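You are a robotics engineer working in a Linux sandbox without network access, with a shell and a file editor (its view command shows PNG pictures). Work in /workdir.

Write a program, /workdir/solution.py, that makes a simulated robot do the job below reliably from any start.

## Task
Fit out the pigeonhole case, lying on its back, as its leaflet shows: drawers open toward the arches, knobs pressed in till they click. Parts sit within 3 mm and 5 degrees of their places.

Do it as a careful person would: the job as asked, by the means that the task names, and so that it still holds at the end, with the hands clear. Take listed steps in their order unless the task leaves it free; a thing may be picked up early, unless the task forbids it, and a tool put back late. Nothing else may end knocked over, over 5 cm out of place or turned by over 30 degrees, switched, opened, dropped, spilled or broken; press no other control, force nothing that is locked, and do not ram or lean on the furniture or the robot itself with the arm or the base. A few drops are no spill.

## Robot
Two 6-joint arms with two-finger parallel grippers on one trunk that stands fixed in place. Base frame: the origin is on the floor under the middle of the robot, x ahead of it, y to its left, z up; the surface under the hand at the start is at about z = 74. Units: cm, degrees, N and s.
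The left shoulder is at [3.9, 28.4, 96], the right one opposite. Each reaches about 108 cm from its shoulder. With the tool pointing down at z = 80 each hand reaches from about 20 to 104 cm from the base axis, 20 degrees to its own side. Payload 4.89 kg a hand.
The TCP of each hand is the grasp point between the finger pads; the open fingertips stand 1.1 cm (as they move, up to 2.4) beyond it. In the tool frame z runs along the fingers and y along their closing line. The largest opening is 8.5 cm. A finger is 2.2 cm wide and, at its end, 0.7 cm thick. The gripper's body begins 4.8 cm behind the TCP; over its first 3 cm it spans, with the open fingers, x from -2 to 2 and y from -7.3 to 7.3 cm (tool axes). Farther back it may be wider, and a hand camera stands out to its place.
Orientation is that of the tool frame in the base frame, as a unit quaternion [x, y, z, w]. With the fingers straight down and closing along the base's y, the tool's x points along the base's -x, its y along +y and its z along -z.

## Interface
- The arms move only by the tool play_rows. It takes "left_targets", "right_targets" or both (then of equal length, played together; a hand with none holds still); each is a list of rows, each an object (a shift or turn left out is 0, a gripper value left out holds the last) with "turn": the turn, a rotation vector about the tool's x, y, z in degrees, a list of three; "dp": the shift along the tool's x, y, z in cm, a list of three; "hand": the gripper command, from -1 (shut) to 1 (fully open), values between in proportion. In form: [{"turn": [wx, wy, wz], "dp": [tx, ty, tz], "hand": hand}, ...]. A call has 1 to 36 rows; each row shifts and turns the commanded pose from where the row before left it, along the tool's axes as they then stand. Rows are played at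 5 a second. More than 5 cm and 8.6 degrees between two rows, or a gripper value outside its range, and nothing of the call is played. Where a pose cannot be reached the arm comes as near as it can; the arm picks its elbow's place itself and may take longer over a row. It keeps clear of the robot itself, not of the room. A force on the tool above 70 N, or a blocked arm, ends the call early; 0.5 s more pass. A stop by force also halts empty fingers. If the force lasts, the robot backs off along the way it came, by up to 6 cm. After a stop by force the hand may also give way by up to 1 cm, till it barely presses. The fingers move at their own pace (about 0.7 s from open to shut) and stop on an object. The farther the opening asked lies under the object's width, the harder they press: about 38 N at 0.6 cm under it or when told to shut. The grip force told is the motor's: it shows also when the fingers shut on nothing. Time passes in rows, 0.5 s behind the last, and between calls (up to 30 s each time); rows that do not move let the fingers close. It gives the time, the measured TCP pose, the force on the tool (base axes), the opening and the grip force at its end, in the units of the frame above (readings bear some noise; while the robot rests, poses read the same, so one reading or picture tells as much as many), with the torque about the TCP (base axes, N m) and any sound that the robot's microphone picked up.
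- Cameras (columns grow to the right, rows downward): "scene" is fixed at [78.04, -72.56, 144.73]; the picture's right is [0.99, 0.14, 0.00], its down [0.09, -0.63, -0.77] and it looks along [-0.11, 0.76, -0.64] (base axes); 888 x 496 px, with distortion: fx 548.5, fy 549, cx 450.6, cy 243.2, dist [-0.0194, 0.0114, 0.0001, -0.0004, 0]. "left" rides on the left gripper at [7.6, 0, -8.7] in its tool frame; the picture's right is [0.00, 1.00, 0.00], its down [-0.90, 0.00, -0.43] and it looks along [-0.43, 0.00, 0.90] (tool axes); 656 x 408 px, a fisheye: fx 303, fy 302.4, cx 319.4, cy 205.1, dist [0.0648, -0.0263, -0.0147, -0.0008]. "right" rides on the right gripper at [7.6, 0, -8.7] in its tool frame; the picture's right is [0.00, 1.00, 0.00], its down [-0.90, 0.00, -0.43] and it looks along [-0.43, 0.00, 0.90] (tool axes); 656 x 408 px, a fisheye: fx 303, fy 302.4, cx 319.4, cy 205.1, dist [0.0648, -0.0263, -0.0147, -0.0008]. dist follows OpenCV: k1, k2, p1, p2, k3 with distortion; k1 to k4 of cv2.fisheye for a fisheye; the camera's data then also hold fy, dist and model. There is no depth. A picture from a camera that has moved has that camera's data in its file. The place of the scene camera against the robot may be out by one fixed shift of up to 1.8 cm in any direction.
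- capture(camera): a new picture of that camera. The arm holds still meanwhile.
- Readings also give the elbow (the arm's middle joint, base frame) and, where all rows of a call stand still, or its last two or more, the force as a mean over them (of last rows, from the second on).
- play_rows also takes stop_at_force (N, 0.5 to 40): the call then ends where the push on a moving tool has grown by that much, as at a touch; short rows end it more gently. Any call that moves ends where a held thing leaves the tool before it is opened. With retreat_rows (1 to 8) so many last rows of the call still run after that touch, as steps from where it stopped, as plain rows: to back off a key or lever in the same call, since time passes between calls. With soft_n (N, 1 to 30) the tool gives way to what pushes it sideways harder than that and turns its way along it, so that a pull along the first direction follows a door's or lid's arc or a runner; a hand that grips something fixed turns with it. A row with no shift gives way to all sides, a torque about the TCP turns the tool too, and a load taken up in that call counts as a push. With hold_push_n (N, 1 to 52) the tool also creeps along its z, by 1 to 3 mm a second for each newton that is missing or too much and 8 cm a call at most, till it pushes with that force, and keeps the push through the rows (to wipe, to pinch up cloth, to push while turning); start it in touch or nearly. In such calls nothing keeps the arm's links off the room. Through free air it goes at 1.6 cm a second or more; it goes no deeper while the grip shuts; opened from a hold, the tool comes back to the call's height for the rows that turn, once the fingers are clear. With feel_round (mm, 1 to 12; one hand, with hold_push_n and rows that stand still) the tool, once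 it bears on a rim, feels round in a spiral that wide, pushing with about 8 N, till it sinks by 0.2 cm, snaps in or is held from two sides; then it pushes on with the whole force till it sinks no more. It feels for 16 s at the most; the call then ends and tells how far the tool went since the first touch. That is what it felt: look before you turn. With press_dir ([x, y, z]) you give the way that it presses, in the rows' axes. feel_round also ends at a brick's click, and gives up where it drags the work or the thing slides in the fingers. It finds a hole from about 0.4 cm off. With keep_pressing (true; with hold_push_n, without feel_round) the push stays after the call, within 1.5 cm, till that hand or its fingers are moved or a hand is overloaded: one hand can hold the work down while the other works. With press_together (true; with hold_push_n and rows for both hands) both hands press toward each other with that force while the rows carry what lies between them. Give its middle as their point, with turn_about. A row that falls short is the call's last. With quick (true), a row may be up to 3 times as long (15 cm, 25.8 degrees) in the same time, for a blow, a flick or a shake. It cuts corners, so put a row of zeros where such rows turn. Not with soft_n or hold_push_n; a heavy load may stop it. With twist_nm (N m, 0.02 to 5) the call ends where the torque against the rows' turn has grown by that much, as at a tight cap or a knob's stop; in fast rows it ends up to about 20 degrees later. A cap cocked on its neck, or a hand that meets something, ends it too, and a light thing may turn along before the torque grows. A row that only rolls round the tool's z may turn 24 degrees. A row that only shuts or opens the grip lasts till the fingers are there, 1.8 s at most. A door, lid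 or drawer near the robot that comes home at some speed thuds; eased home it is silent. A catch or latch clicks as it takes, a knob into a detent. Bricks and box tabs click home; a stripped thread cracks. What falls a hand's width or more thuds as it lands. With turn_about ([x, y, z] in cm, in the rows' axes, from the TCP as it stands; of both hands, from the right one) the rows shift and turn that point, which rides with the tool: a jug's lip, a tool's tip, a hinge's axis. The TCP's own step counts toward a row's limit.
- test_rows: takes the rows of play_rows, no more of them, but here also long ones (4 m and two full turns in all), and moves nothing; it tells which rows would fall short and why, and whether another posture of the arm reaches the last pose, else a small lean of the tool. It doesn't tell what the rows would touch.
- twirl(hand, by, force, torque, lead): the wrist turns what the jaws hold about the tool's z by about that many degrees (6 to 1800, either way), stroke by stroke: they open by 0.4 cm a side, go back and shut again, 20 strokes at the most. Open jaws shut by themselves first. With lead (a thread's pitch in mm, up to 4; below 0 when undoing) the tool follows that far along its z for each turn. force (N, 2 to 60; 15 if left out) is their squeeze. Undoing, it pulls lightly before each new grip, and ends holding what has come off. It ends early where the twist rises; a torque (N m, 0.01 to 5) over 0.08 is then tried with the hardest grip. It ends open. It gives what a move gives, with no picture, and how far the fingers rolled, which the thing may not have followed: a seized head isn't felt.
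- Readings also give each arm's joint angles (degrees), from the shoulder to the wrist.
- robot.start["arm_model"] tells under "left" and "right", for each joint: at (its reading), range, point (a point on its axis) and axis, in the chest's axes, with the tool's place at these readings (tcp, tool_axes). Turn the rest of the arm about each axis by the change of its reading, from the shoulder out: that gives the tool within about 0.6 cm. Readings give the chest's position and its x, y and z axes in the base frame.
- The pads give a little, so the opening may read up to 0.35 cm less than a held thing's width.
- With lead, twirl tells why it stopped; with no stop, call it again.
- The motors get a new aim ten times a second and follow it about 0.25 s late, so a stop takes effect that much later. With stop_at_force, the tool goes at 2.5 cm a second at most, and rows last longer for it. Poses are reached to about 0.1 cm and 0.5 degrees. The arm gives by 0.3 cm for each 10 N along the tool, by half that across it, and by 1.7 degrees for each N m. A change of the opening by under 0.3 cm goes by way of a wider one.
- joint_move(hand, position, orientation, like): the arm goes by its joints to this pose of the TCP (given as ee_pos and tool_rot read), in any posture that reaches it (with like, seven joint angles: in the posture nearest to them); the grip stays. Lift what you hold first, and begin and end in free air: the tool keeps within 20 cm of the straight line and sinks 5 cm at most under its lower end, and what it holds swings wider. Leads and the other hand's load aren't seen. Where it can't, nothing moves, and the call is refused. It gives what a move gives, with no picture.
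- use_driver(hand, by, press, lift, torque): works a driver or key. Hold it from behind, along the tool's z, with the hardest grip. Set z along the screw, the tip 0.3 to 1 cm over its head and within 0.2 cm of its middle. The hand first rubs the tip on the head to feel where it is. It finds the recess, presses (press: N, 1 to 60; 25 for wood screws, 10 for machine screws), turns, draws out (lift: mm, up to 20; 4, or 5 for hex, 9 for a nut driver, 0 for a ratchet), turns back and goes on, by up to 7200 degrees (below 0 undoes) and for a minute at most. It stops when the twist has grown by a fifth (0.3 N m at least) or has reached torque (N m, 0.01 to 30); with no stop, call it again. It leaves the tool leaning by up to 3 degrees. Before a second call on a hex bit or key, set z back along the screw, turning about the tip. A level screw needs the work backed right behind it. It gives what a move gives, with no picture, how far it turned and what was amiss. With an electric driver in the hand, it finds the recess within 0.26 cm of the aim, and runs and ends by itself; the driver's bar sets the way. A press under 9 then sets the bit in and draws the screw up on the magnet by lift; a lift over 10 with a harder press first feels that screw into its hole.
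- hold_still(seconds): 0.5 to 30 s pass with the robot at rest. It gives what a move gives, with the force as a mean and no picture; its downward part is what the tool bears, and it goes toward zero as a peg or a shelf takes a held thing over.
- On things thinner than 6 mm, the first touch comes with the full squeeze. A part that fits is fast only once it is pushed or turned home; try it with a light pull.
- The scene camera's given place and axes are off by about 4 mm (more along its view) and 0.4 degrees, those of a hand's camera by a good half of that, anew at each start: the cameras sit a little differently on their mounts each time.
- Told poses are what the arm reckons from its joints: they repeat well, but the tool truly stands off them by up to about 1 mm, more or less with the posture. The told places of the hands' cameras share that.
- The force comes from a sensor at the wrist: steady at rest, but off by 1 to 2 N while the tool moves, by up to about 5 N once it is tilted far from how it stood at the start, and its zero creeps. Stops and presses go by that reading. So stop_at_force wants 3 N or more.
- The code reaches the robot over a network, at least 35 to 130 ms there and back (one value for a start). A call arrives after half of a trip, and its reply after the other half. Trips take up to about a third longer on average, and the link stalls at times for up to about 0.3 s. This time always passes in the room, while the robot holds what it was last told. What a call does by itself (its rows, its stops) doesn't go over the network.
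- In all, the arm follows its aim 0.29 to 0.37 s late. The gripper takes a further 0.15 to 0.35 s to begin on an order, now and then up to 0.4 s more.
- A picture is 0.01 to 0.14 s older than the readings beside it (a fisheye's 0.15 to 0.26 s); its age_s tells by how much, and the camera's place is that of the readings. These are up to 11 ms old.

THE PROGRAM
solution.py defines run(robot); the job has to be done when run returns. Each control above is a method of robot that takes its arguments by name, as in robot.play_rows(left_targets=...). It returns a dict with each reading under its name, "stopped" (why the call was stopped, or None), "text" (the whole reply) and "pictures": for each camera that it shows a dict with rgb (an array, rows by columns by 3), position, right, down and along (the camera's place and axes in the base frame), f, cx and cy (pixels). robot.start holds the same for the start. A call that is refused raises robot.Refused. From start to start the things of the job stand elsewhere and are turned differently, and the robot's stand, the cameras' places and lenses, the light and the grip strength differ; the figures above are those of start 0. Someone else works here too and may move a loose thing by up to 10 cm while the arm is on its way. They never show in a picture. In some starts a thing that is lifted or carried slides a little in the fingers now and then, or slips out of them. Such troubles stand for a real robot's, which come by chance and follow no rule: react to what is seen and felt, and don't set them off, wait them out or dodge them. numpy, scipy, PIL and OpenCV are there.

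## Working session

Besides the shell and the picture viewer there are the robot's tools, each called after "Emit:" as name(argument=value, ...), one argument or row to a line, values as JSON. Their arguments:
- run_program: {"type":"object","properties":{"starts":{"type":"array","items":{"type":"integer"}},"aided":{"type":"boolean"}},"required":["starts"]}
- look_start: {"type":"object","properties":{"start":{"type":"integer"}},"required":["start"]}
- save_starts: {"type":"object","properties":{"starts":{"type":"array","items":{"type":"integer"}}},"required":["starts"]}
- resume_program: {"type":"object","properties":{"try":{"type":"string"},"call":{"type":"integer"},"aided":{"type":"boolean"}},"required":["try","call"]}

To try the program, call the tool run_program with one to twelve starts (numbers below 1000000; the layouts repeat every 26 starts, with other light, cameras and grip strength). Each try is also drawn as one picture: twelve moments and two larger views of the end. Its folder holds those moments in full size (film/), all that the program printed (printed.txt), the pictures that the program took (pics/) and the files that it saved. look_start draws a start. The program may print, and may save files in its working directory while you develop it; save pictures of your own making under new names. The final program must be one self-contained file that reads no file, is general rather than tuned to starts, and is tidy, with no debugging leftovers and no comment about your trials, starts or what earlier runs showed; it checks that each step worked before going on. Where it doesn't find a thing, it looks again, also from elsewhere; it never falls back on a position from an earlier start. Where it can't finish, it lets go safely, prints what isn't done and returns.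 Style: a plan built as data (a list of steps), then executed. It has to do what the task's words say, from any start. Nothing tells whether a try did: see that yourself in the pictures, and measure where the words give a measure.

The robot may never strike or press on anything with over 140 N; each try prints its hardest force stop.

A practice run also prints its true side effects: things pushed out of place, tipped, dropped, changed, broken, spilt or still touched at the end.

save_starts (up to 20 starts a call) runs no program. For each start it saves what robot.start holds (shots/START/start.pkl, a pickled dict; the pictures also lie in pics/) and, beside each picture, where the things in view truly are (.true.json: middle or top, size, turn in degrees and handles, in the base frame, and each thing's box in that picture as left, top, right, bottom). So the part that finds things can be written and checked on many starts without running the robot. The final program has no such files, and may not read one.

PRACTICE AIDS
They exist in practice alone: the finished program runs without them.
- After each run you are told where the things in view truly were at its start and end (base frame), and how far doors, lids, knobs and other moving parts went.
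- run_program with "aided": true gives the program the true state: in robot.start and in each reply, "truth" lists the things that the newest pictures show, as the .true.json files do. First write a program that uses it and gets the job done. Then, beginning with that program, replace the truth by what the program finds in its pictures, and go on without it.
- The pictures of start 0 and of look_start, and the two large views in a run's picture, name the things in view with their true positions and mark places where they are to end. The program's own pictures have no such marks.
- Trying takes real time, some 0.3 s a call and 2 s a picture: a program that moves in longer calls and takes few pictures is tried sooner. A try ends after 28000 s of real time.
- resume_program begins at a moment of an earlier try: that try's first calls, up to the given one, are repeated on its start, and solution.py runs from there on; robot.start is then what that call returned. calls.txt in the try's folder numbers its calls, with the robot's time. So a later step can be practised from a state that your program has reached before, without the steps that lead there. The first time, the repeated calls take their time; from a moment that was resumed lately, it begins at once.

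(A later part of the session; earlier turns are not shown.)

```bash
cd /workdir; cat src/50_parts.py src/60_bench.py
```

```text
# --------------------------------------------------------------- the case and its parts
# In the case's frame, y points from the drawers to the arches.

RIM = TABLE + 9.3
TABLE_DEPTH = 70
GROOVES = (-8.2, 0.0, 8.2)
BAYS = (-12.3, -4.1, 4.1, 12.3)


@dataclass(eq=False)
class Kind:
    """A kind of thing: its shape, how it looks on the table and how it may be held."""
    name: str
    shape: object
    boxes: np.ndarray
    top: float = 0.0            # the height of its top where it waits
    colour: object = None
    score: float = 0.0          # the least match that counts as found
    count: int = 1
    period: int = 180           # turned by this much it is the same again
    rack: tuple = None          # the size of the rack that it waits in
    grips: tuple = ()
    entry: float = 0.0          # how far over its place it first meets the case
    flush: bool = False         # its place has no room for the fingers
    thumb: tuple = (0, 0, 0)    # where it is pushed home
    widest: float = 0.0         # how far below its top its outline is widest

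    @property
    def height(self):
        return 2 * self.boxes[:, 2, 2].max()

    @property
    def length(self):
        return 2 * self.boxes[0, :2, :2].max()


@dataclass(eq=False)
class Thing:
    kind: Kind
    pose: np.ndarray
    fitted: bool = False

    @property
    def boxes(self):
        return self.pose @ self.kind.boxes


@dataclass
class Grip:
    """How the fingertips take a part: across `width`, along the part's y turned by `yaw`."""
    width: float
    depth: float
    yaw: float = 0.0
    aside: float = 0.0          # off the part's middle, across the closing line
    along: float = 0.0          # off the part's middle, along the closing line
    cost: float = 0.0
    risk: float = 0.0           # a further cost where the part is to be fitted with this grip
    slew: float = 0.0           # the fingers come askew by this much and turn the part as they shut

    @property
    def opening(self):
        return min(WIDE_OPEN, self.width + 1.4 + abs(self.slew) / 15)

    @property
    def pivot(self):
        """The middle of the pads in the part's frame, with y along the closing line."""
        return turn(z=self.yaw) @ shift(self.aside, self.along, -self.depth / 2)

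    @property
    def swing(self):
        """How the part moves as the fingers shut."""
        return self.pivot @ turn(z=self.slew) @ inverse(self.pivot)

    def hold(self, flip, lean):
        """The tool's pose in the part's frame; leant, the fingertips' corners keep the depth."""
        ahead = 1.1 * np.sin(np.radians(lean))
        return (self.pivot @ turn(z=flip) @ down(ahead, 0, abs(ahead) - self.depth / 2, lean=lean)
                @ shift(z=-fingertip(self.width)))


def block(width, depth, height, x=0.0, y=0.0, top=0.0):
    return box((x - width / 2, x + width / 2), (y - depth / 2, y + depth / 2), (top - height, top))


def plain(name, width, depth, height, light=True, **facts):
    return Kind(name, Prism([rectangle(width, depth)], height, light=light),
                stack(block(width, depth, height)), **facts)


CASE_OPENING = mirrored([
    (0.55, -7.6), (0.55, -7.2), (7.65, -7.2), (7.65, -7.6), (8.75, -7.6), (8.75, -7.2),
    (15.9, -7.2), (15.9, -3.2), (16.2, -3.2), (16.2, -2.5), (15.9, -2.5), (15.9, 4.15),
    (16.2, 4.15), (16.2, 6.8), (8.75, 6.8), (8.75, 7.2), (7.65, 7.2), (7.65, 6.8),
    (0.55, 6.8), (0.55, 7.2)])
DIVIDER_TOP = mirrored([(0.5, -7.3), (0.5, -3.0), (0.2, -3.0), (0.2, -2.3), (0.5, -2.3),
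                        (0.5, 4.3), (0.2, 4.3), (0.2, 7.3)])
ARCH = [(3.1 * np.cos(angle), 1.3 * np.sin(angle) - 1.3) for angle in np.radians(range(84, 0, -13))]
VALANCE_TOP = mirrored([*ARCH, (3.13, -1.3), (3.85, -1.3), (3.85, 1.3)])
KNOB_RINGS = [(0.53, 0), (0.8, -0.45), (0.79, -0.75), (0.78, -1.04), (0.65, -1.32), (0.58, -1.8),
              (0.58, -2.0), (0.25, -2.63)]

HOLE = [(0.35 * np.cos(angle), -0.35 * np.sin(angle)) for angle in np.radians(range(0, 360, 36))]
DIVIDER_EDGE = Prism([DIVIDER_TOP], 0, 0.2)
DRAWER_FRONT = Prism([rectangle(7, 3.8), np.array(HOLE)], 0, 0.8)

CASE = Kind("case", Prism([rectangle(34, 16.8), CASE_OPENING[::-1]], 0, 0.4),
            stack(block(34, 1.2, 9, y=-7.8), block(34, 1.6, 9, y=7.6),
                  block(1.1, 16.8, 9, x=-16.45), block(1.1, 16.8, 9, x=16.45),
                  block(34, 16.8, 0.5, top=-8.5),
                  *[block(0.5, 0.5, 0.8, x, 7.6, 0.8) for x in (-12.3, 12.3)]))
LEAFLET = Kind("leaflet", None, stack(turn(x=60) @ box((-22, 22), (0, 31), (-1, 0.5)),
                                      box((-22, 22), (14, 24), (0, 24))))
HOLDER = plain("knob holder", 7.8, 7.8, 1.4, top=1.4, colour=lit_wood, score=0.33, period=90)
DIVIDER = Kind("divider", Prism([DIVIDER_TOP], 8.5, bevel=0.023), stack(block(1, 14.6, 8.5)),
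               top=8.9, colour=lit_wood, score=0.38, count=3, period=360, rack=(14.1, 17.6),
               grips=[Grip(1.0, 2.6, 90, aside, cost=abs(aside) / 3) for aside in (0, -4, 4)],
               entry=8.5)
SLAT = plain("slat", 7.7, 0.6, 8.5, top=8.9, colour=lit_wood, score=0.4, count=4,
             rack=(10.7, 17.1), grips=(Grip(0.6, 2.6),), entry=8.5)
DRAWER = plain("drawer", 7.0, 3.8, 8.5, top=8.5, colour=lit_wood, score=0.3, count=4, period=360,
               grips=(Grip(7.0, 1.3, 90), Grip(3.8, 1.1, cost=1)), entry=8.5, flush=True)
KNOB = Kind("knob", Turned(KNOB_RINGS), stack(block(1.5, 1.5, 2.0), block(0.5, 0.5, 2.7)),
            top=2.7, colour=walnut, score=0.95, count=4, period=15, widest=0.6,
            grips=[Grip(1.6, 1.5, yaw, aside, cost=3 * abs(aside))
                   for aside in (0, -0.45, 0.45) for yaw in range(0, 180, 15)], entry=0.7)
VALANCE = Kind("valance", Prism([VALANCE_TOP], 0.9, 0.2, light=False, bevel=0.035),
               stack(block(7.7, 1.3, 0.9, y=0.65), *[block(1.5, 2.6, 0.9, x) for x in (-3.1, 3.1)]),
               top=0.9, colour=walnut, score=1.0, count=4, period=360,
               grips=(Grip(7.7, 0.5, 90), Grip(1.3, 0.5, along=0.65, risk=6),
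                      *[Grip(2.6, 0.5, aside=x, cost=1.5, risk=np.inf) for x in (-3.3, 3.3)],
                      *[Grip(7.7, 0.5, 90, aside=y, cost=3) for y in (-0.9, 0.9)]),
               entry=0.9, flush=True, thumb=(1.5, 0.55, 0))
CORNICE = plain("cornice", 34.6, 2.15, 1.4, light=False, top=1.4, colour=walnut, score=0.85,
                grips=[Grip(2.15, 1.05, aside=x, cost=abs(x) / 2 + abs(slew) / 6, slew=slew,
                            risk=np.inf if slew else 0)
                       for x in (0, -4, 4, -8, 8, -13, 13) for slew in (0, -20, 20, -35, 35)],
                entry=0.8)

# The leaflet's steps: a kind of part, and where the tops of these parts belong in the case.
PLAN = [(DIVIDER, [shift(x, -0.24) for x in GROOVES]),
        (SLAT, [shift(x, -2.85) for x in BAYS]),
        (DRAWER, [shift(x, -5.2) for x in BAYS]),
        (KNOB, [shift(x, -5.2, 2.0) for x in BAYS]),
        (VALANCE, [shift(x, 5.45) for x in BAYS]),
        (CORNICE, [shift(0, 7.6, 1.4)])]


# ------------------------------------------------------- the table and what stands on it

class Bench:
    """Knows where things stand, and takes the hands among them."""

    def __init__(self, robot):
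        self.arms = [Arm(robot, "left"), Arm(robot, "right")]
        self.views = [View(robot.start["pictures"][arm.name], arm) for arm in self.arms]
        self.room = stack(box((-20, 14), (-55, 55), (0, 95)))
        self.unknown = stack(box((22, 150), (-150, 150), (0, TABLE + 27.5)))
        self.things, self.calibrated, self.surveys = [], [], itertools.count()
        self.case = self.table = self.length = self.active = None

    # ---- moving

    def boxes(self, *without):
        return stack(*[thing.boxes for thing in self.things if thing not in without])

    def clearance(self, arm, poses):
        """The least room that the arm and its load have at these poses."""
        other, = [one for one in self.arms if one is not arm]
        parked = other.rest if self.active else other.pose
        movers = stack(*[arm.boxes(pose, arm.opening) for pose in poses],
                       *[pose @ arm.load.boxes for pose in poses if arm.load])
        return gaps(movers, stack(self.room, self.unknown, self.boxes(),
                                  other.boxes(parked, other.opening))).min()

    def route(self, arm, goal):
        """Poses on a clear way to the goal, no higher than they need be."""
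        def raised(pose, height):
            pose = shift(z=max(0, height - pose[2, 3])) @ pose
            inward = shift(*np.sign(np.hypot(*(pose[:2, 3] - arm.base[:2])) - 50)
                           * unit(arm.base[:2] - pose[:2, 3]))
            for _ in range(25):
                if arm.reaches(pose):
                    break
                pose = inward @ pose
            return pose

        ways = []
        for height in TABLE + np.array([0, 18, 24, 30, 36, 42]):
            stops = [arm.pose, raised(arm.pose, height), raised(goal, height), goal]
            if any(arm.joints(stop) is None for stop in stops):
                continue
            way = [pose for a, b in zip(stops, stops[1:]) if not np.allclose(a, b)
                   for pose in arm.swept(a, b)] or [goal]
            room = self.clearance(arm, way[1:] or way)
            if room > min(2.5, self.clearance(arm, [goal]) - 0.3):
                return way
            ways.append((room, way))
        room, way = max(ways, key=lambda entry: entry[0], default=(0, None))
        if room < 0.4:
            raise Trouble(f"no clear way for the {arm.name} hand")
        return way

    def travel(self, arm, goal):
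        """Takes one hand to the goal; the other one waits by its shoulder."""
        if self.active not in (None, arm):
            self.travel(self.active, self.active.rest)
        self.active = self.active and arm
        arm.play(self.route(arm, goal))
        if distance(arm.pose, goal) > 1.5:
            raise Trouble(f"the {arm.name} hand did not get where it was sent")

    def nearest(self, point):
        return sorted(self.arms, key=lambda arm: np.hypot(*(point[:2] - arm.base[:2])))

    def look_at(self, arm, point, height, yaws, leans=(0, 15, 30)):
        """Takes a picture of a point from above, if the hand can get there."""
        for lean, yaw in itertools.product(leans, yaws):
            pose = down(0, 0, height, yaw, lean)
            camera = pose @ arm.mount
            sight = camera[:3, :3] @ (0, -0.24, 1)
            spot = camera[:3, 3] + sight * (point[2] - camera[2, 3]) / sight[2]
            pose = shift(*(point - spot)[:2]) @ pose
            if arm.reaches(pose) and self.clearance(arm, [pose]) > 1.5:
                self.travel(arm, pose)
                self.views.append(arm.look())
                return self.views[-1:]
        return []

    # ---- getting to know the place

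    def explore(self):
        for arm in self.arms:
            arm.play(arm.swept(arm.pose, down(*arm.pose[:2, 3] * 0.95, TABLE + 39)))
        for arm in self.arms:
            self.travel(arm, arm.rest)
        self.active = self.arms[0]
        self.find_case()
        self.find_table()
        del self.views[:2]
        self.survey()
        self.find_leaflet()
        for arm in {view.arm: None for view in self.views}:
            self.calibrate(arm)

    def find_case(self):
        grid = Grid(np.eye(4), (20, 105), (-90, 60), 1.0)
        inside = np.mgrid[-16:17, -8:9].reshape(2, -1).T
        around = walk(rectangle(42, 25), 0.5)[0]
        for y in (25, -30, 0, -60, None):
            image = grid.slice(self.views, RIM - 4, orange, 1)
            score, rough = grid.match([(image, inside, 1), (image, around, -0.5)], range(0, 180, 5))[0]
            if score > 0.5 and self.fit_case(shift(z=RIM) @ rough):
                return
            if y is not None:
                spot = np.array([60, y, TABLE])
                self.look_at(self.nearest(spot)[0], spot, TABLE + 40, (0, 30, -30))
        raise Trouble("the case was not found")

    def fit_case(self, rough):
        """Looks at the case from above and fits its rim; the first time, either way round."""
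        centre, first = rough[:3, 3], self.case is None
        arm = self.nearest(centre)[0]
        ahead = np.degrees(np.arctan2(*(centre - arm.base)[1::-1]))
        views = [view for x, yaw in ((-6, -110), (6, -20), (-6, 70), (6, 150)) for view in
                 self.look_at(arm, moved(rough, (x, 0, 0)), TABLE + 31.5, [ahead + yaw])]
        grid = Grid(rough, (-30, 30), (-21, 21), 0.25)
        image = grid.slice(views, RIM, lit_wood)
        inside, outside = CASE.shape.pattern(0.4)
        _, pose = grid.match([(image, inside, 1), (image, outside, -1)], np.arange(-30, 31, 1.5))[0]
        mount, tried = arm.mount, []
        for _ in range(4):
            pose, support = fit(views, CASE.shape, pose @ turn(z=180 * first), (0.5, 0.5, 0, 0, 0, 1),
                                reaches=(9, 6, 4, 3, 2), calibrate=[arm] * first)
            tried.append((support, pose, arm.mount))
        support, pose, arm.mount = max([*tried, (0.8 if first else 0.5, None, mount)],
                                       key=lambda entry: entry[0])
        if pose is not None:
            self.place_case(pose)
        return pose is not None

    def place_case(self, pose):
        """Notes where the case stands; what is fitted in it goes along."""
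        if self.case is None:
            self.case = Thing(CASE, pose, True)
            self.things.append(self.case)
        change = pose @ inverse(self.case.pose)
        for thing in self.things:
            if thing.fitted:
                thing.pose = change @ thing.pose

    def find_table(self):
        """Finds the table's frame: x runs along its front edge, from its left corner."""
        centre = self.case.pose[:3, 3]
        grid = Grid(shift(*centre), (-70, 70), (-70, 70), 1.0)
        blue = grid.slice(self.views, TABLE, table_top, 2).ravel()
        blue, points = np.maximum(blue, 0.3 * blue), grid.points(TABLE).reshape(-1, 3) - centre
        fits = []
        for yaw in np.arange(-170, -10) + round(np.degrees(np.arctan2(centre[1], centre[0]))):
            x, y, _ = moved(turn(z=-yaw), points).T
            total = np.histogram2d(x, y, 200, [(-100, 100)] * 2, weights=blue)[0].cumsum(0).cumsum(1)
            strips = total[:, TABLE_DEPTH:] - total[:, :-TABLE_DEPTH]
            front = np.argmax((strips[115:].max(0) - strips[:85].min(0))[50:90]) + 50
            left, right = strips[:85, front].argmin(), strips[115:, front].argmax() + 115
            fits.append((strips[right, front] - strips[left, front], yaw, left, right, front))
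        _, yaw, left, right, front = max(fits)
        self.table = shift(*centre[:2]) @ turn(z=yaw) @ shift(left - 99, front - 99, TABLE)
        self.length = right - left
        self.room = stack(self.room, self.table @ box((-10, 150), (-10, TABLE_DEPTH), (-9, 0)),
                          self.table @ box((-10, 150), (TABLE_DEPTH - 2, 90), (0, 99)))

    def survey(self):
        """Photographs the table round the case, from other spots each time."""
        turn_no = next(self.surveys)
        middle = moved(inverse(self.table), self.case.pose[:3, 3])[0]
        main = self.nearest(self.case.pose[:3, 3])[0]
        xs = [x for x in middle + np.arange(-45, 55, 18) - 9 * (turn_no % 2)
              if 0 < x < self.length]
        spots = [(x, 9 + 6 * turn_no % 12, 40) for x in xs] + [(x, 35 - 6 * turn_no % 12, -40)
                                                              for x in xs[::-1]]
        for arm in self.nearest(self.case.pose[:3, 3])[::-1]:
            for k, (x, y, yaw) in enumerate(spots):
                spot = moved(self.table, (x, y, 3))
                near = np.hypot(*(spot - main.base)[:2]) < 80
                if arm is (main if near else self.nearest(spot)[0]):
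                    back = heading(self.table) + 90
                    ahead = np.degrees(np.arctan2(*(spot - arm.base)[1::-1]))
                    self.look_at(arm, spot, TABLE + 30.5,
                                 (back + yaw * (-1) ** (k + turn_no), back, ahead))

    def find_leaflet(self):
        grid = Grid(self.table, (-10, self.length), (25, TABLE_DEPTH + 10), 0.6)
        xs, layers = np.linspace(-19.5, 19.5, 27), []
        for height in (0.5, 5, 10, 15):
            image = grid.slice(self.views, TABLE + height, paper, 2)
            y = max(1, height * np.tan(np.radians(30)))
            layers += [(image, np.c_[xs, 0 * xs + y], 1),
                       (image, np.array([(x, y) for x in (-23, -22, 22, 23)]), -0.3)]
        layers.append((layers[0][0], np.c_[xs, 0 * xs - 1], -1))
        score, pose = grid.match(layers, np.arange(-39, 40, 1.5))[0]
        if score < 1.5:
            raise Trouble("the leaflet was not found")
        self.things.append(Thing(LEAFLET, pose))
        self.unknown = stack(self.table @ box((0, self.length), (0, TABLE_DEPTH), (0, 10.2)))

    def calibrate(self, arm):
        """Finds how the camera sits on the hand, from pictures of the case's rim."""
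        if arm in self.calibrated:
            return
        ahead = np.degrees(np.arctan2(*(self.case.pose[:3, 3] - arm.base)[1::-1]))
        views = []
        for x, height, yaw, lean in ((-9, 18, -125, 0), (9, 18, -60, 0), (0, 27, -15, 12),
                                     (-9, 17, 20, 12), (9, 24, 70, 0), (0, 18, 130, 0)):
            views += self.look_at(arm, moved(self.case.pose, (x, 0, 0)), TABLE + height,
                                  ahead + yaw * np.array([1, 0.7, 0.4, 0]), (lean, lean + 15))
        pose, support = fit(views, CASE.shape, self.case.pose, (0.5, 0.5, 0, 0, 0, 1),
                            reaches=(9, 6, 4, 3, 2), calibrate=[arm])
        if support < 0.6:
            raise Trouble(f"the {arm.name} camera could not be calibrated")
        self.place_case(pose)
        self.calibrated.append(arm)
```

```bash
cd /workdir; cat src/70_finder.py src/75_planner.py
```

```text
# ------------------------------------------------------------------- finding the parts

class Finder:
    """Finds the loose parts on the bench, and finds them again when they have moved."""

    def __init__(self, bench):
        self.bench = bench

    def loose(self, kind):
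        return [thing for thing in self.bench.things if thing.kind is kind and not thing.fitted]

    def missing(self, *kinds):
        return [kind for kind in kinds
                if sum(thing.kind is kind for thing in self.bench.things) < kind.count]

    def take_stock(self, *kinds):
        """Surveys the table afresh while parts of these kinds are unaccounted for."""
        bench = self.bench
        for again in (False, True, True, True):
            if again and self.missing(*kinds):
                bench.views = []
                bench.survey()
            for kind in self.missing(*kinds):
                self.search(kind, bench.views, Grid(bench.table, (-4, bench.length),
                                                    (-4, TABLE_DEPTH), 0.2))

    def seek(self, kind, spot):
        """Looks for a part round the spot where it was last, then all over the table."""
        bench = self.bench
        bench.views = []
        for yaw in heading(bench.table) + np.array([30, 150, 90, -90]):
            toward = moved(turn(z=yaw), (-3, 0, 0))
            for arm in bench.nearest(spot):
                if arm in bench.calibrated and bench.look_at(
                        arm, spot + toward, TABLE + 28, yaw + np.array([0, 30, -30, 60, -60])):
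                    break
        self.search(kind, bench.views, Grid(shift(*spot[:2], TABLE), (-35, 35), (-35, 35), 0.2))
        self.take_stock(kind)

    def search(self, kind, views, grid):
        """Adds to the bench's things those of this kind that the views show."""
        bench = self.bench
        image = grid.slice(views, TABLE + kind.top - kind.widest, kind.colour, 4, bench.boxes())
        inside, outside = kind.shape.pattern(0.25)
        yaws = np.arange(0, kind.period, 50 / (5 + abs(inside).max() * 1.5))
        for score, pose in grid.match([(image, inside, 1), (image, outside, -1)], yaws, 1.4):
            pose, others = shift(z=kind.top) @ pose, bench.boxes()
            if score < kind.score or not self.missing(kind):
                break
            if gaps(pose @ kind.boxes, others).min() < -0.4:
                continue
            best = self.best_views(views, pose, others)
            pose, support = max((self.measure(best, kind, pose @ turn(z=yaw), others, 4)
                                 for yaw in (0, 180)), key=lambda entry: entry[1])
            if support > 0.38:
                bench.things.append(Thing(kind, pose))
                if kind is DRAWER:
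                    self.face(bench.things[-1], views)
        if kind.rack and len(self.loose(kind)) == kind.count:
            pose = self.loose(kind)[0].pose.copy()
            pose[:2, 3] = np.mean([thing.pose[:2, 3] for thing in self.loose(kind)], 0)
            bench.things.append(Thing(Kind("rack", None, stack(block(*kind.rack, 1.9, top=-7))), pose))

    @staticmethod
    def measure(views, kind, pose, blockers, reach):
        """Fits a part that stands on its foot: on the table, unless it is plainly higher."""
        spread = np.array([0.3, 0.3, 0.1 * (not kind.rack), 0, 0, 3 * (kind is not KNOB)])
        pose, support = fit(views, kind.shape, pose, spread, blockers, (reach, 4, 3, 2))
        above = pose[2, 3] - TABLE - kind.top
        if above > 0.18:
            return pose, support
        return fit(views, kind.shape, shift(z=-above) @ pose, spread * (1, 1, 0, 0, 0, 1),
                   blockers, (3, 2))

    @staticmethod
    def best_views(views, pose, blockers):
        point = pose[:3, 3]
        seeing = [view for view in views if view.shows(point[None], blockers)[0]]
        return sorted(seeing, key=lambda view: np.sum((view.eye - point) ** 2)
                      / (view.eye - point)[2])[:5]

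    def face(self, drawer, views):
        """Turns a drawer's frame so that y points out of its open side.

        Into the open side the light falls from above, so it is darkest under the front.
        """
        bench, vote = self.bench, 0.0
        across, depths = np.mgrid[-2.7:2.7:7j, 1.3:7.9:12j].reshape(2, -1)
        for yaw in (None, -90, 90, -60, 120, -120, 60):
            if yaw is not None:
                way = drawer.pose @ turn(z=yaw)
                views = bench.look_at(bench.nearest(way[:3, 3])[0], moved(way, (-8, 0, -4)),
                                      TABLE + 18, [heading(way)], (0, 15))
            for view, side in itertools.product(views, (1, -1)):
                points = moved(drawer.pose, np.c_[across, 0 * across + 1.9 * side, -depths])
                facing = side * unit(view.eye - points.mean(0)) @ drawer.pose[:3, 1]
                shown = view.shows(points, bench.boxes(drawer))
                if facing > 0.28 and shown.mean() > 0.6:
                    light = sample(view.tones, view.project(points)[None])[0, shown, 2]
                    vote += side * facing * (np.polyfit(depths[shown], light, 1)[0] - 0.015)
            if abs(vote) > 0.04:
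                break
        drawer.pose = drawer.pose @ turn(z=180 * (vote < 0))


# --------------------------------------------------------- choosing how to hold a part

CARRY = TABLE + 13.0
LEANS = (0, 10, -10, 20, -20, 30, -30, 40, -40, 50, -50)


@dataclass
class Move:
    """A way to take a part to a goal: its place in the case or, with no place, the table."""
    cost: float
    arm: Arm
    part: Thing
    grip: Grip
    hold: np.ndarray
    goal: np.ndarray
    place: np.ndarray
    proud: float            # it is let go this far over its goal


def lifted(pose, opening, load=stack()):
    """The pose straight above at which hand and load pass over all that is on the table."""
    boxes = pose @ stack(hand_boxes(round(opening, 1)), load)
    lowest = (boxes[:, 2, 3] - abs(boxes[:, 2, :3]).sum(1)).min()
    return shift(z=max(0.0, CARRY - lowest)) @ pose


def shortfall(room, wanted):
    return np.inf if room < 0.12 else 6 * max(0.0, 1 - room / wanted) ** 2


class Planner:
    """Weighs arms, grips and leans by how much room and reach they leave."""

    def __init__(self, bench):
        self.bench = bench
        self.shunned = []       # moves that have gone wrong

    def awkwardness(self, arm, pose, grip, load, others, tips_need):
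        """How awkward it is for the hand to stand at this pose, and to rise from it."""
        if not (arm.reaches(pose) and arm.reaches(top := lifted(pose, grip.opening, load))):
            return np.inf
        hand = pose @ stack(hand_boxes(round(grip.width, 1))[:2], hand_boxes(round(grip.opening, 1)))
        around = stack(others, self.bench.room)
        return (shortfall(gaps(hand[:6], others).min(), tips_need)
                + shortfall(gaps(hand[6:], around).min(), 1.0)
                + shortfall(gaps(arm.link_boxes(pose), around).min() - 1.5, 2.0)
                + max(0, 30 - arm.joints(top)[2]) / 15)

    def choose(self, part, place=None, spot=None, without=(), least=30.0):
        """The least awkward move of a part to a place or a spot; None if all cost too much."""
        bench, kind, best = self.bench, part.kind, None
        others = bench.boxes(part, *without)
        goals = [spot] if place is None else [bench.case.pose @ place @ turn(z=yaw) for yaw
                                              in range(0, 360, max(kind.period, 45))]

        def releases(grip):
            """How far over its goal the part may be let go, and at what cost."""
            if place is not None and kind.flush:
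                return [(grip.depth, 0)]
            return [(0, 0), (grip.depth, 2)][:1 + (place is not None and kind.entry > 8)]

        options = [(grip.cost + (0 if place is None else grip.risk) + abs(lean) / 10
                    + 0.3 * (arm is not bench.active), arm, grip, flip, lean)
                   for grip in kind.grips for arm in bench.arms for flip in (0, 180) for lean in LEANS]
        for cost, arm, grip, flip, lean in sorted(options, key=lambda option: option[0]):
            if cost >= least:
                break
            hold, held = grip.hold(flip, lean), part.pose @ grip.swing
            load = inverse(hold) @ kind.boxes
            cost += self.awkwardness(arm, held @ hold, grip, load, others, 0.7)
            if cost >= least or (grip.slew and gaps(held @ kind.boxes, others).min() < 0.5):
                continue
            eye = (held @ hold @ arm.mount)[:3, 3]
            cost += 3 * hidden(eye, moved(part.pose, kind.shape.points[::5]), others).mean()
            cost += 2 * sum(move.arm is arm and np.allclose(move.hold, hold) for move in self.shunned)
            for goal, (proud, extra) in itertools.product(goals, releases(grip)):
                total = cost + extra + self.awkwardness(arm, shift(z=proud + 0.25 * bool(proud)) @ goal @ hold,
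                                                        grip, load, others, 0.2)
                if total < least:
                    least, best = total, Move(total, arm, part, grip, hold, goal, place, proud)
        return best

    def free_spots(self, part):
        """Poses in which a part has room on the table, those between the arms first."""
        bench, kind = self.bench, part.kind
        others = stack(bench.boxes(part), bench.case.pose @ block(42, 26, 9))
        spots = [bench.table @ shift(x, y, kind.height) @ turn(z=yaw)
                 for x in np.arange(8, bench.length - 8, 4) for y in range(7, 50, 4)
                 for yaw in range(0, 360, 45)]
        for spot in sorted(spots, key=lambda spot: np.linalg.norm(spot[:2, 3] - (55, 0))):
            outline = moved(inverse(bench.table) @ spot, kind.shape.points)[:, :2]
            if (np.all((outline > 3.5) & (outline < (bench.length - 4, TABLE_DEPTH - 8)))
                    and gaps(spot @ kind.boxes, others).min() > 2.5):
                yield spot

    def relay(self, part, place, least=40.0):
        """A move to a spot on the table from where the part gets to its place more easily."""
        best = None
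        for spot in itertools.islice(self.free_spots(part), 0, 150, 5):
            second = self.choose(Thing(part.kind, spot), place, without=[part], least=min(least, 6))
            first = second and self.choose(part, spot=spot, least=least - second.cost)
            if first:
                least, best = first.cost + second.cost - 0.5, first
        return best

    def plan(self, parts, places):
        """Shares out the places among the parts, and returns the move to begin with."""
        costs = [[getattr(self.choose(part, place, without=parts, least=15), "cost", 30)
                  for place in places] for part in parts]
        pairs = [(parts[i], places[j]) for i, j in zip(*linear_sum_assignment(costs))]
        moves = [move for part, place in pairs if (move := self.choose(part, place))]
        if not moves:
            moves = [move for part, place in pairs if (move := self.relay(part, place))]
        move = min(moves, key=lambda move: move.cost, default=None)
        if move is None:
            raise Trouble(f"no {parts[0].kind.name} can be taken to its place")
        if move.place is not None and move.cost > 5 and move.part.kind.height < 2:
            return self.relay(move.part, move.place, move.cost + 1) or move
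        return move
```

```bash
cd /workdir; cat src/80_fitter.py; cat dev/hook.py dev/lib.py dev/mk.sh dev/nt.sh dev/w.sh dev/sub.py
```

```text
# -------------------------------------------------------------------- fitting the parts

# Ways to try a part that does not go in: along x, along y, and with its ends swung apart.
SHAKES = [(0, 0, 1), (0, 0, -1), (0, 1, 0), (0, -1, 0), (1, 0, 0), (-1, 0, 0), (0, 0, 0)]
NUDGES = [(0, 0, 0), (0, 0, 0), *SHAKES, (0, 1, 1), (0, -1, -1), (0, 1, -1), (0, -1, 1)]
HOVER = 1.3     # a part is aimed from this far over where it meets the case


def nudge(kind, way, size):
    x, y, swing = np.array(way) * size
    return shift(x, y) @ turn(z=np.degrees(swing / max(kind.length / 2, 4.5)))


class Fitter:
    """Works through the plan, one part at a time."""

    def __init__(self, bench):
        self.bench, self.finder, self.planner = bench, Finder(bench), Planner(bench)

    # ---- taking a part up and setting it down

    def pick(self, move):
        """Looks at the part on the way down to it, grips it and lifts it."""
        bench, arm, part, grip = self.bench, move.arm, move.part, move.grip
        kind, others, views = part.kind, bench.boxes(part), []
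        if kind is CORNICE and move.place is not None:
            for x in (-13, 13):
                views += bench.look_at(arm, moved(part.pose, (x, 0, 0)), TABLE + 18,
                                       heading(part.pose) + np.array([90, -90, 45, -45, 0, 180]))
        bench.travel(arm, lifted(part.pose @ grip.swing @ move.hold, grip.opening))
        arm.grip(grip.opening)
        for descend in (True, False):
            views.append(arm.look())
            pose, support = self.finder.measure(views, kind, part.pose, others, 6)
            seen = fit(views[-1:], kind.shape, pose, (0.1, 0.1, 0, 0, 0, 0), others, (3,))[1]
            note("pick", support, seen, as_step(inverse(part.pose) @ pose))
            if min(support, seen) < 0.4:
                raise Trouble(f"the {kind.name} is not where it was")
            part.pose = pose
            grasp = pose @ grip.swing @ move.hold
            if descend:
                near = shift(z=grip.depth + 1.0) @ grasp
                way = line(arm.pose, shift(z=arm.pose[2, 3] - grasp[2, 3]) @ grasp)
                if arm.play(way + line(way[-1], near, 0.5) + line(near, grasp, 0.2), stop_at_force=5):
                    raise Trouble(f"the fingers met something beside the {kind.name}")
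        arm.settle(grasp)
        arm.grip(0)
        off = as_step(inverse(grasp) @ arm.pose) * (1, 0, 1, 0, 1, 0)
        self.check_held(move)
        arm.load = Thing(kind, inverse(move.hold @ as_pose(off)))
        bench.things.remove(part)
        spread = (0.07, 0.03, 0, 1 * (kind is KNOB), 0, 0)
        view = arm.look()
        pose, support = fit([view], kind.shape, view.hand @ arm.load.pose, spread, others, pivot=grip.pivot)
        note("shut", arm.opening, off, support, as_step(inverse(view.hand @ arm.load.pose) @ pose))
        arm.load.pose = inverse(view.hand) @ pose
        clear = shift(z=2.5) @ arm.pose
        arm.play(line(arm.pose, clear, 0.5)
                 + line(clear, lifted(clear, grip.opening, arm.load.boxes), 1.5))
        self.check_held(move)

    @staticmethod
    def holds(move):
        return abs(move.arm.opening + 0.05 - move.grip.width) < 0.35

    def check_held(self, move):
        if not self.holds(move):
            raise Trouble(f"the {move.part.kind.name} is not in the fingers")

    def in_hand(self, move, view, pitches=(0,)):
        """Measures how the part sits in the fingers: it may have slid down or swung round."""
        kind, pivot, others = move.part.kind, move.grip.pivot, self.bench.boxes()
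        last, spread = view.hand @ move.arm.load.pose, (0.02, 0.03, 0.06, 1 * (kind is KNOB), 1, 0)
        tried = []
        for slide, pitch in itertools.product(np.arange(0, min(move.grip.depth, 1.1), 0.25), pitches):
            guess = shift(z=-slide) @ last @ pivot @ turn(y=pitch) @ inverse(pivot)
            pose = fit([view], kind.shape, guess, spread, others, (4, 3, 2), pivot=pivot)[0]
            doubt = 0.15 * bool(slide) + 0.015 * abs(pitch)
            tried.append((agreement(view, kind.shape, pose, others) - doubt, pose))
        score, pose = max(tried, key=lambda entry: entry[0])
        note("held", score, tried[0][0], as_step(inverse(last @ pivot) @ pose @ pivot))
        move.arm.load.pose = inverse(view.hand) @ pose

    def let_go(self, move, fitted):
        """Opens the fingers and raises them just over the part, which it returns."""
        arm = move.arm
        part = Thing(arm.load.kind, arm.pose @ arm.load.pose, fitted)
        self.bench.things.append(part)
        arm.load = None
        arm.grip(move.grip.opening)
        arm.move(shift(z=move.grip.depth + 1.5) @ arm.pose, 1.0)
        return part

    def set_down(self, move, spot):
        """Puts the part on the table, or back into its rack."""
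        arm, kind = move.arm, move.part.kind
        entry = 1.5 if kind.rack else 0.2
        over = shift(z=entry + HOVER) @ spot @ inverse(arm.load.pose)
        self.bench.travel(arm, lifted(over, move.grip.opening, arm.load.boxes))
        self.check_held(move)
        arm.move(over, 0.5, stop_at_force=5)
        self.feel_in(arm, spot, entry, -0.3)
        self.check_held(move)
        self.let_go(move, False).pose = spot

    # ---- putting it in

    def sight(self, view, place):
        """Measures the case anew, and the parts round a place; returns where the part belongs."""
        bench, case, kind = self.bench, self.bench.case, view.arm.load.kind
        blockers = stack(view.hand @ view.arm.load.boxes,
                         *[thing.boxes for thing in bench.things if thing.kind is KNOB])
        pose, support = fit([view], CASE.shape, case.pose, (0.15, 0.15, 0, 0, 0, 0.4), blockers)
        note("case", support, as_step(inverse(case.pose) @ pose))
        if support < 0.35:
            raise Trouble("the case is not where it was")
        bench.place_case(pose)
        home = case.pose @ place
        if kind is KNOB:
            front = case.pose @ shift(*place[:2, 3])
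            pose, support = fit([view], DRAWER_FRONT, front, (0.1, 0.1, 0, 0, 0, 0.5), blockers, (4, 3, 2))
            note("front", support, as_step(inverse(front) @ pose))
            return shift(*(pose - front)[:3, 3]) @ home
        if kind not in (SLAT, DRAWER, VALANCE):
            return home
        plays = np.zeros((2, 2))        # how the dividers on either side sit in their grooves
        for thing in bench.things:
            aside = moved(inverse(home), thing.pose[:3, 3])[0]
            if thing.kind is DIVIDER and abs(aside) < 5:
                thing.pose, support = fit([view], DIVIDER_EDGE, thing.pose, (0.05, 0.1, 0, 0, 0, 0.2),
                                          blockers, (4, 3, 2))
                x, y, _ = moved(inverse(case.pose), thing.pose[:3, 3])
                plays[int(aside > 0)] = np.clip((x - 8.2 * round(x / 8.2), y + 0.2), -0.12, 0.12)
                note("  divider", support, x, y)
        plays[:, 1] *= 1 if kind is SLAT else 0.5
        return home @ shift(*plays.mean(0)) @ turn(z=np.degrees((plays[1, 1] - plays[0, 1]) / 7.8))

    @staticmethod
    def feel_in(arm, home, entry, end):
        """Lowers the part from `entry` to `end` over its home, giving way where it is pushed.

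        Where it stops short it is shaken a little.  Returns how high it has come to rest.
        """
        kind = arm.load.kind
        foot, aim = (pose @ shift(z=-kind.height) for pose in (arm.load.pose, home))
        start = shift(z=entry + 0.3) @ aim @ inverse(foot)
        arm.move(shift(z=max(0, arm.pose[2, 3] - start[2, 3])) @ start, 0.5)
        if arm.move(start, 0.1, stop_at_force=3.5):
            return (arm.pose @ foot - aim)[2, 3]
        arm.settle(start, foot)
        arm.wait()
        free, touched, heights, shakes = arm.wrench, False, [], 0
        for _ in range(70):
            now = arm.pose @ foot
            height = now[2, 3] - aim[2, 3]
            force, twist, pivoting = arm.contact(free, now[:3, 3])
            guided = height < entry - 1
            firm, press = (6, force[2]) if guided else (3, max(force[2], pivoting / 5.5))
            note("   feel", as_step(inverse(aim) @ now), force, twist, pivoting)
            heights = heights + [height] if press > 0.6 * firm else []
            stalled = len(heights) > 2 and heights[-3] - height < 0.04
            if height < end + 0.05 or (stalled and (shakes > 1 or height < max(end + 0.15, 0.15, entry - 3))):
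                break
            if stalled:
                note("   shake")
                shakes, heights = shakes + 1, []
                arm.step(*[now @ nudge(kind, way, 0.1 + 0.06 * shakes) @ inverse(foot)
                           for way in SHAKES for _ in range(2)])
                continue
            touched = touched or press > 1.5 or height < entry - 0.3
            if touched:
                push = np.r_[force[:2], 0.6 * twist / max(kind.length / 2, 6)]
                give = 0.03 * (push - push.clip(-0.35, 0.35)).clip(-3, 3)
                goal = shift(*give[:2]) @ now @ nudge(kind, (0, 0, 1), give[2].clip(-0.04, 0.04))
            else:
                goal = now @ as_pose(0.7 * as_step(inverse(now) @ shift(z=height) @ aim))
            if guided and height > max(end, 0) + 0.9 and press < 4:
                goal = shift(z=-min(2.5, height - max(end, 0) - 0.3)) @ goal
                if arm.play(line(arm.pose, goal @ inverse(foot), 0.3) + [goal @ inverse(foot)] * 2,
                            stop_at_force=8):
                    return (arm.pose @ foot - aim)[2, 3]
            else:
                pace = 0.2 if height < entry - 0.35 and press < 1.2 else 0.03 * (firm + 0.5 - press)
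                arm.step(shift(z=-np.clip(pace, -0.05, height - end)) @ goal @ inverse(foot))
        return height

    def insert(self, move):
        """Brings the part over its place, aims it by sight and feels it in."""
        bench, arm, kind = self.bench, move.arm, move.part.kind
        turned = turn(z=45 * round((heading(move.goal) - heading(bench.case.pose)) / 45))
        home, nudges = bench.case.pose @ move.place @ turned, iter(NUDGES)

        def tool(height):
            return shift(z=height) @ home @ inverse(arm.load.pose)

        bench.travel(arm, lifted(tool(kind.entry + 2.5), move.grip.opening, arm.load.boxes))
        for attempt in range(len(NUDGES) + 1):
            self.check_held(move)
            view = arm.look()
            self.in_hand(move, view, (0, -2.5, 2.5, -5, 5, -8, 8) if attempt > 1 else (0,))
            home = self.sight(view, move.place) @ turned
            if not attempt:
                arm.move(tool(kind.entry + HOVER), 0.5, stop_at_force=6)
                continue
            arm.clicked, way = False, next(nudges)
            height = self.feel_in(arm, home @ nudge(kind, way, 0.22), kind.entry, move.proud or -0.3)
            note("rest", way, height)
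            if height < max(kind.entry - 3, (kind.entry + move.proud) / 2 - 0.05) or arm.clicked:
                self.check_held(move)
                return home
            if height > kind.entry + 0.2:       # it hangs lower than was thought
                arm.load.pose, height = arm.load.pose @ shift(z=kind.entry - height), kind.entry
                nudges = iter(NUDGES)
            arm.move(shift(z=kind.entry + HOVER - height) @ arm.pose, 0.4)
        raise Trouble(f"the {kind.name} does not go in")

    @staticmethod
    def click_in(arm):
        """Presses the knob harder and harder till it clicks."""
        for force in (8, 14, 22, 30):
            if arm.clicked:
                return
            arm.play([arm.pose] * 6, hold_push_n=force, press_dir=(-arm.pose[2, :3]).tolist())
            note("press", force, arm.pose[2, 3], arm.wrench)
        if not arm.clicked:
            raise Trouble("the knob does not click")

    @staticmethod
    def push_home(arm, kind, home):
        """Pushes a part down with the shut fingers; returns how far it still stands proud."""
        arm.grip(0)
        corner = shift(1.1 * np.clip(-10 * arm.pose[2, 0], -1, 1), 0, fingertip(0))
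        goal = shift(*moved(home, kind.thumb) - (arm.pose @ corner)[:3, 3]) @ arm.pose
        arm.move(shift(z=arm.pose[2, 3] - goal[2, 3]) @ goal)
        for size, force in ((0, 4), (0.15, 6), (0.3, 10), (0.45, 15)):
            if size:
                arm.step(*[shift(*home[:3, :2] @ way[:2] * size) @ arm.pose
                           for way in SHAKES[2:] for _ in range(2)])
            arm.move(shift(z=goal[2, 3] - 0.2 - arm.pose[2, 3]) @ arm.pose, 0.15, stop_at_force=force)
            height = arm.pose[2, 3] - goal[2, 3]
            note("push", height, arm.wrench)
            if height < 0.2:
                break
        arm.move(shift(z=3) @ arm.pose, 1.5)
        return height

    def fit_in(self, move):
        """Fits the part that is in the fingers, and checks by touch and sight that it is home."""
        bench, arm, kind = self.bench, move.arm, move.part.kind
        home = self.insert(move)
        if kind is KNOB:
            self.click_in(arm)
        part = self.let_go(move, True)
        height = 0.0 if kind is KNOB else self.push_home(arm, kind, home)
        view = arm.look()
        pose, support = fit([view], kind.shape, home, (0.1, 0.1, 0, 0, 0, 0.5), bench.boxes(part), (4, 3, 2))
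        note("placed", height, support, as_step(inverse(home) @ pose))
        if height > 0.25:
            part.pose, part.fitted = shift(z=height) @ home, False
            raise Trouble(f"the {kind.name} stands proud")
        part.pose = home

    # ---- one step of the plan

    def withdraw(self, arm):
        arm.move(lifted(arm.pose, arm.opening, arm.load.boxes if arm.load else stack()), 1.5)

    def recover(self, move):
        """After a mishap: empties the hand, and finds again what may have moved."""
        bench, arm, part = self.bench, move.arm, move.part
        if arm.load and self.holds(move):
            self.withdraw(arm)
            self.set_down(move, part.pose @ move.grip.swing)
            self.withdraw(arm)
            bench.fit_case(bench.case.pose)
            return
        spot = (arm.pose @ arm.load.pose if arm.load else part.pose)[:3, 3]
        lost = arm.load or part in bench.things
        arm.load = None
        arm.grip(move.grip.opening)
        self.withdraw(arm)
        if lost:
            bench.things = [thing for thing in bench.things if thing is not part]
            self.finder.seek(part.kind, spot)

    def work(self, kind, places):
        """Fits a part of this kind in each of the places, and strikes those off."""
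        bench, mishaps = self.bench, 0
        self.finder.take_stock(kind)
        while places:
            if not self.finder.loose(kind):
                raise Trouble(f"no {kind.name} was found")
            move = self.planner.plan(self.finder.loose(kind), places)
            note("move", kind.name, move.place is None or move.place[0, 3], move.arm.name, move.part.pose[:3, 3], move.grip, heading(move.hold), np.degrees(np.arcsin(move.hold[2, 0])), move.cost)
            bench.calibrate(move.arm)
            try:
                self.pick(move)
                if move.place is None:
                    self.set_down(move, move.goal)
                else:
                    self.fit_in(move)
                    places[:] = [place for place in places if place is not move.place]
                self.withdraw(move.arm)
            except Trouble as trouble:
                note("trouble", trouble)
                mishaps += 1
                self.planner.shunned.append(move)
                self.recover(move)
                if mishaps > 5:
                    raise


def run(robot):
    bench = Bench(robot)
    fitter = Fitter(bench)
    steps = [(kind, list(places)) for kind, places in PLAN]
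    try:
        bench.explore()
        fitter.finder.take_stock(DIVIDER, SLAT, DRAWER, HOLDER, CORNICE, VALANCE)
        for kind, places in steps:
            fitter.work(kind, places)
    except Trouble as trouble:
        print(f"Stopped: {trouble}.  Not fitted:",
              ", ".join(f"{len(places)} x {kind.name}" for kind, places in steps if places))
    bench.travel(bench.active, bench.active.rest)

# ---- dev hook
import pickle as _pickle, time as _time, traceback as _tb, sys as _sys, re as _re
np.set_printoptions(precision=2,suppress=True,linewidth=200)
_LIMIT=3600;_LOG=[];_S={'n':0,'t':0,'bench':None,'states':[]}
def _fmt(a):
    if isinstance(a,(float,np.floating)): return f'{a:.2f}'
    if isinstance(a,tuple): return ' '.join(map(_fmt,a))
    if isinstance(a,np.ndarray): return '['+' '.join(f'{x:.2f}' for x in a.ravel())+']'
    if isinstance(a,Grip): return f'G({a.width},{a.yaw},{a.aside},{a.slew})'
    return str(a)
_NF=open('notes.txt','w')
def note(*a): print(f"{_S['t']:.0f}s c{_S['n']} v{len(_LOG)-1}",_fmt(a),flush=True,file=_NF)
def _state(b):
    return dict(things=[(t.kind.name,t.pose.copy(),t.fitted,t.kind.boxes if t.kind.name=='rack' else None) for t in b.things],mounts={a.name:a.mount for a in b.arms},table=b.table,length=b.length,
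        room=b.room,unknown=b.unknown,active=b.active and b.active.name,calibrated=[a.name for a in b.calibrated],call=_S['n'],view=len(_LOG))
_vi=View.__init__
def _init(self,picture,arm):
    _vi(self,picture,arm)
    f=_sys._getframe(1);names=[]
    while f and len(names)<5: names.append(f.f_code.co_name);f=f.f_back
    b=_S['bench']
    _LOG.append(dict(tag='/'.join(names[1:4]),arm=arm.name,hand=arm.pose,opening=arm.opening,mount=arm.mount,time=arm.reply['time'],rgb=cv2.imencode('.png',self.rgb)[1],
        load=arm.load and (arm.load.kind.name,arm.load.pose.copy()),state=b and _state(b),truth=_S.get('truth')))
    self.no=len(_LOG)-1
View.__init__=_init
_bi=Bench.__init__
def _binit(self,robot): _bi(self,robot);_S['bench']=self
Bench.__init__=_binit
class _Robot:
    def __init__(s,r): s.r=r;s.start=r.start;s.Refused=r.Refused
    def __getattr__(s,name):
        def call(**k):
            if _S['t']>_LIMIT: raise RuntimeError('dev time limit')
            out=getattr(s.r,name)(**k);_S['n']+=1;_S['t']=out.get('time',_S['t'])
            if name=='capture': _S['truth']=out.get('truth')
            extra=[l for l in out['text'].split('\n') if l.strip() and not _re.match(r'(time|left_|right_|chest|picture)',l.strip())]
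            extra=[l.replace("the force on the tool changed by as much as was asked; the commanded pose now lies on the row's line, as far along as the tool got","F") for l in extra if 'joints allow' not in l]
            if name!='capture' and (extra or out.get('stopped')): note('  >',name,[x for x in k if 'targets' not in x],' | '.join(extra)[:330])
            return out
        return call
_run=run
def run(robot):
    try: _run(_Robot(robot))
    except Exception as e: note('EXC',_tb.format_exc()[-900:]);print('EXC',repr(e))
    note('END')
    _pickle.dump(dict(log=_LOG,end=_state(_S['bench'])),open('log.pkl','wb'))
"""dev: load the src files into one namespace"""
import glob,pickle,sys,os,time
import numpy as np
np.set_printoptions(precision=2,suppress=True,linewidth=170)
for _f in sorted(glob.glob('/workdir/src/*.py')):
    exec(compile(open(_f).read(),_f,'exec'))
class FakeRobot:
    def __init__(s,start): s.start=start
def load(f): return pickle.load(open(f,'rb'))
def start_of(n): return load(f'/workdir/shots/{n}/start.pkl')
import json
def truth(n):
    out={}
    for c in('scene','left','right'):
        for t in json.load(open(f'/workdir/shots/{n%26}/pics/000_{c}.true.json'))['things']: out[(t['name'],tuple(t['centre']))]=t
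    return list(out.values())
_PIC=start_of(0)['pictures']['left']
def views_of(log,arms=None):
    if arms is None:
        r=FakeRobot(start_of(0));arms={k:Arm(r,k) for k in('left','right')}
        for d in log: arms[d['arm']].mount=d['mount'].copy()
    V=[]
    for d in log:
        a=arms[d['arm']];a.pose=d['hand'];a.opening=d['opening']
        v=View(dict(_PIC,rgb=cv2.imdecode(d['rgb'],1)),a);v.tag=d['tag'];V.append(v)
    return V,arms
def show(ims,cols=2,s=1.0,out='/workdir/pics/a.png',names=None):
    o=[]
    for k,i in enumerate(ims):
        if i.dtype!=np.uint8: i=np.uint8(np.clip(i,0,1)*255)
        i=np.dstack([i]*3) if i.ndim==2 else i[...,::-1]
        i=np.ascontiguousarray(cv2.resize(i,None,fx=s,fy=s,interpolation=cv2.INTER_CUBIC if s>1 else cv2.INTER_AREA))
        cv2.putText(i,str(names[k] if names else k),(4,14),0,.5,(0,255,255));o.append(i)
    H=max(i.shape[0] for i in o);W=max(i.shape[1] for i in o)
    o=[cv2.copyMakeBorder(i,0,H-i.shape[0]+2,0,W-i.shape[1]+2,0) for i in o]
    while len(o)%cols: o.append(o[0]*0)
    cv2.imwrite(out,np.vstack([np.hstack(o[k:k+cols]) for k in range(0,len(o),cols)]))
def mosaic(V,g,z):
    num=0;den=1e-9
    for v in V:
        P=g.points(z);uv=v.project(P);w=sample(v.usable,uv)*(unit(v.eye-P)[...,2])**24
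        num=num+w[...,None]*sample(v.rgb,uv);den=den+w[...,None]
    return np.uint8(num/den)
def survey_of(n):
    f=sorted(glob.glob(f'/workdir/runs/*_start{n}/survey.pkl'))[-1];return load(f)
def bench_of(n):
    D=survey_of(n);V,arms=views_of(D['log'])
    for k,a in arms.items(): a.mount=D['mounts'][k]
    b=Bench(FakeRobot(start_of(n)));b.arms=[arms['left'],arms['right']];b.views=V
    b.table=D['table'];b.length=D['length']
    b.things=[Thing({"case":CASE,"leaflet":LEAFLET}[k],p,k=="case") for k,p in D['things']];b.case=b.things[0]
    b.room=stack(b.room,b.table@box((-10,150),(-10,TABLE_DEPTH),(-9,0)),b.table@box((-10,150),(TABLE_DEPTH-2,90),(0,99)))
    return b
def crop(v,p,r=50,s=3):
    u=v.project(np.array(p,float));M=np.array([[s,0,s*(r-u[0])],[0,s,s*(r-u[1])]])
    return cv2.warpAffine(v.rgb,M,(2*r*s,2*r*s),flags=cv2.INTER_CUBIC)
def tpose(t): return shift(*t['centre'][:2],t['foot_top_z'][1])@turn(z=t['yaw'])
KN={k.name:k for k in(CASE,LEAFLET,HOLDER,DIVIDER,SLAT,DRAWER,KNOB,VALANCE,CORNICE)}
def run_of(name):
    D=load(glob.glob(f'/workdir/runs/{name}/log.pkl')[0]);V,arms=views_of(D['log'])
    for k,a in arms.items(): a.mount=D['end']['mounts'][k]
    for v,d in zip(V,D['log']):
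        v.load=d['load'] and Thing(KN[d['load'][0]],d['load'][1])
        v.things=[Thing(KN.get(n) or Kind(n,None,bx),p,f) for n,p,f,bx in d['state']['things']] if d['state'] else []
    return V,arms,D
def zoom(v,p,w=110,h=80,s=4,over=()):
    u=v.project(np.array(p,float)) if len(p)==3 else np.array(p,float);M=np.array([[s,0,s*(w-u[0])],[0,s,s*(h-u[1])]])
    im=cv2.warpAffine(v.rgb,M,(int(2*w*s),int(2*h*s)),flags=cv2.INTER_CUBIC)
    for shape,pose in over:
        for q in v.project(moved(pose,shape.edges(moved(inverse(pose),v.eye))[0])):
            cv2.circle(im,tuple(np.int32(np.rint(M@[*q,1]))),1,(255,0,0),-1)
    return im
cd /workdir && cat src/*.py dev/hook.py > solution.py && python -m py_compile solution.py && (python -m pyflakes solution.py 2>/dev/null; true)
# usage: nt.sh run [grep args]
f=/workdir/runs/$1/notes.txt; shift
sed -e 's/-0\.00/0/g' -e 's/0\.00/0/g' -e 's/\([ [-]\)0\./\1./g' -e 's/  */ /g' $f | grep "${@:-.}" | cut -d' ' -f3- | cut -c1-190
# usage: w.sh run from to [grep -v pattern]
awk -v a=$2 -v b=$3 '{v=substr($3,2)+0; if(v>=a&&v<=b)print}' /workdir/runs/$1/notes.txt | sed -e 's/-0\.00/0/g' -e 's/0\.00/0/g' -e 's/\([ [-]\)0\./\1./g' -e 's/  */ /g' | grep -v -E "${4:-feel|divider \.|case |stop_at_force}" | cut -c1-170
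def sub(f,*pairs):
    f='/workdir/src/'+f;s=open(f).read()
    for a,b in pairs:
        assert s.count(a)==1,(f,a,s.count(a))
        s=s.replace(a,b)
    open(f,'w').write(s)
def between(f,a,b,new):
    f='/workdir/src/'+f;s=open(f).read();i=s.index(a);j=s.index(b,i) if b else len(s)
    open(f,'w').write(s[:i]+new+s[j:])
```

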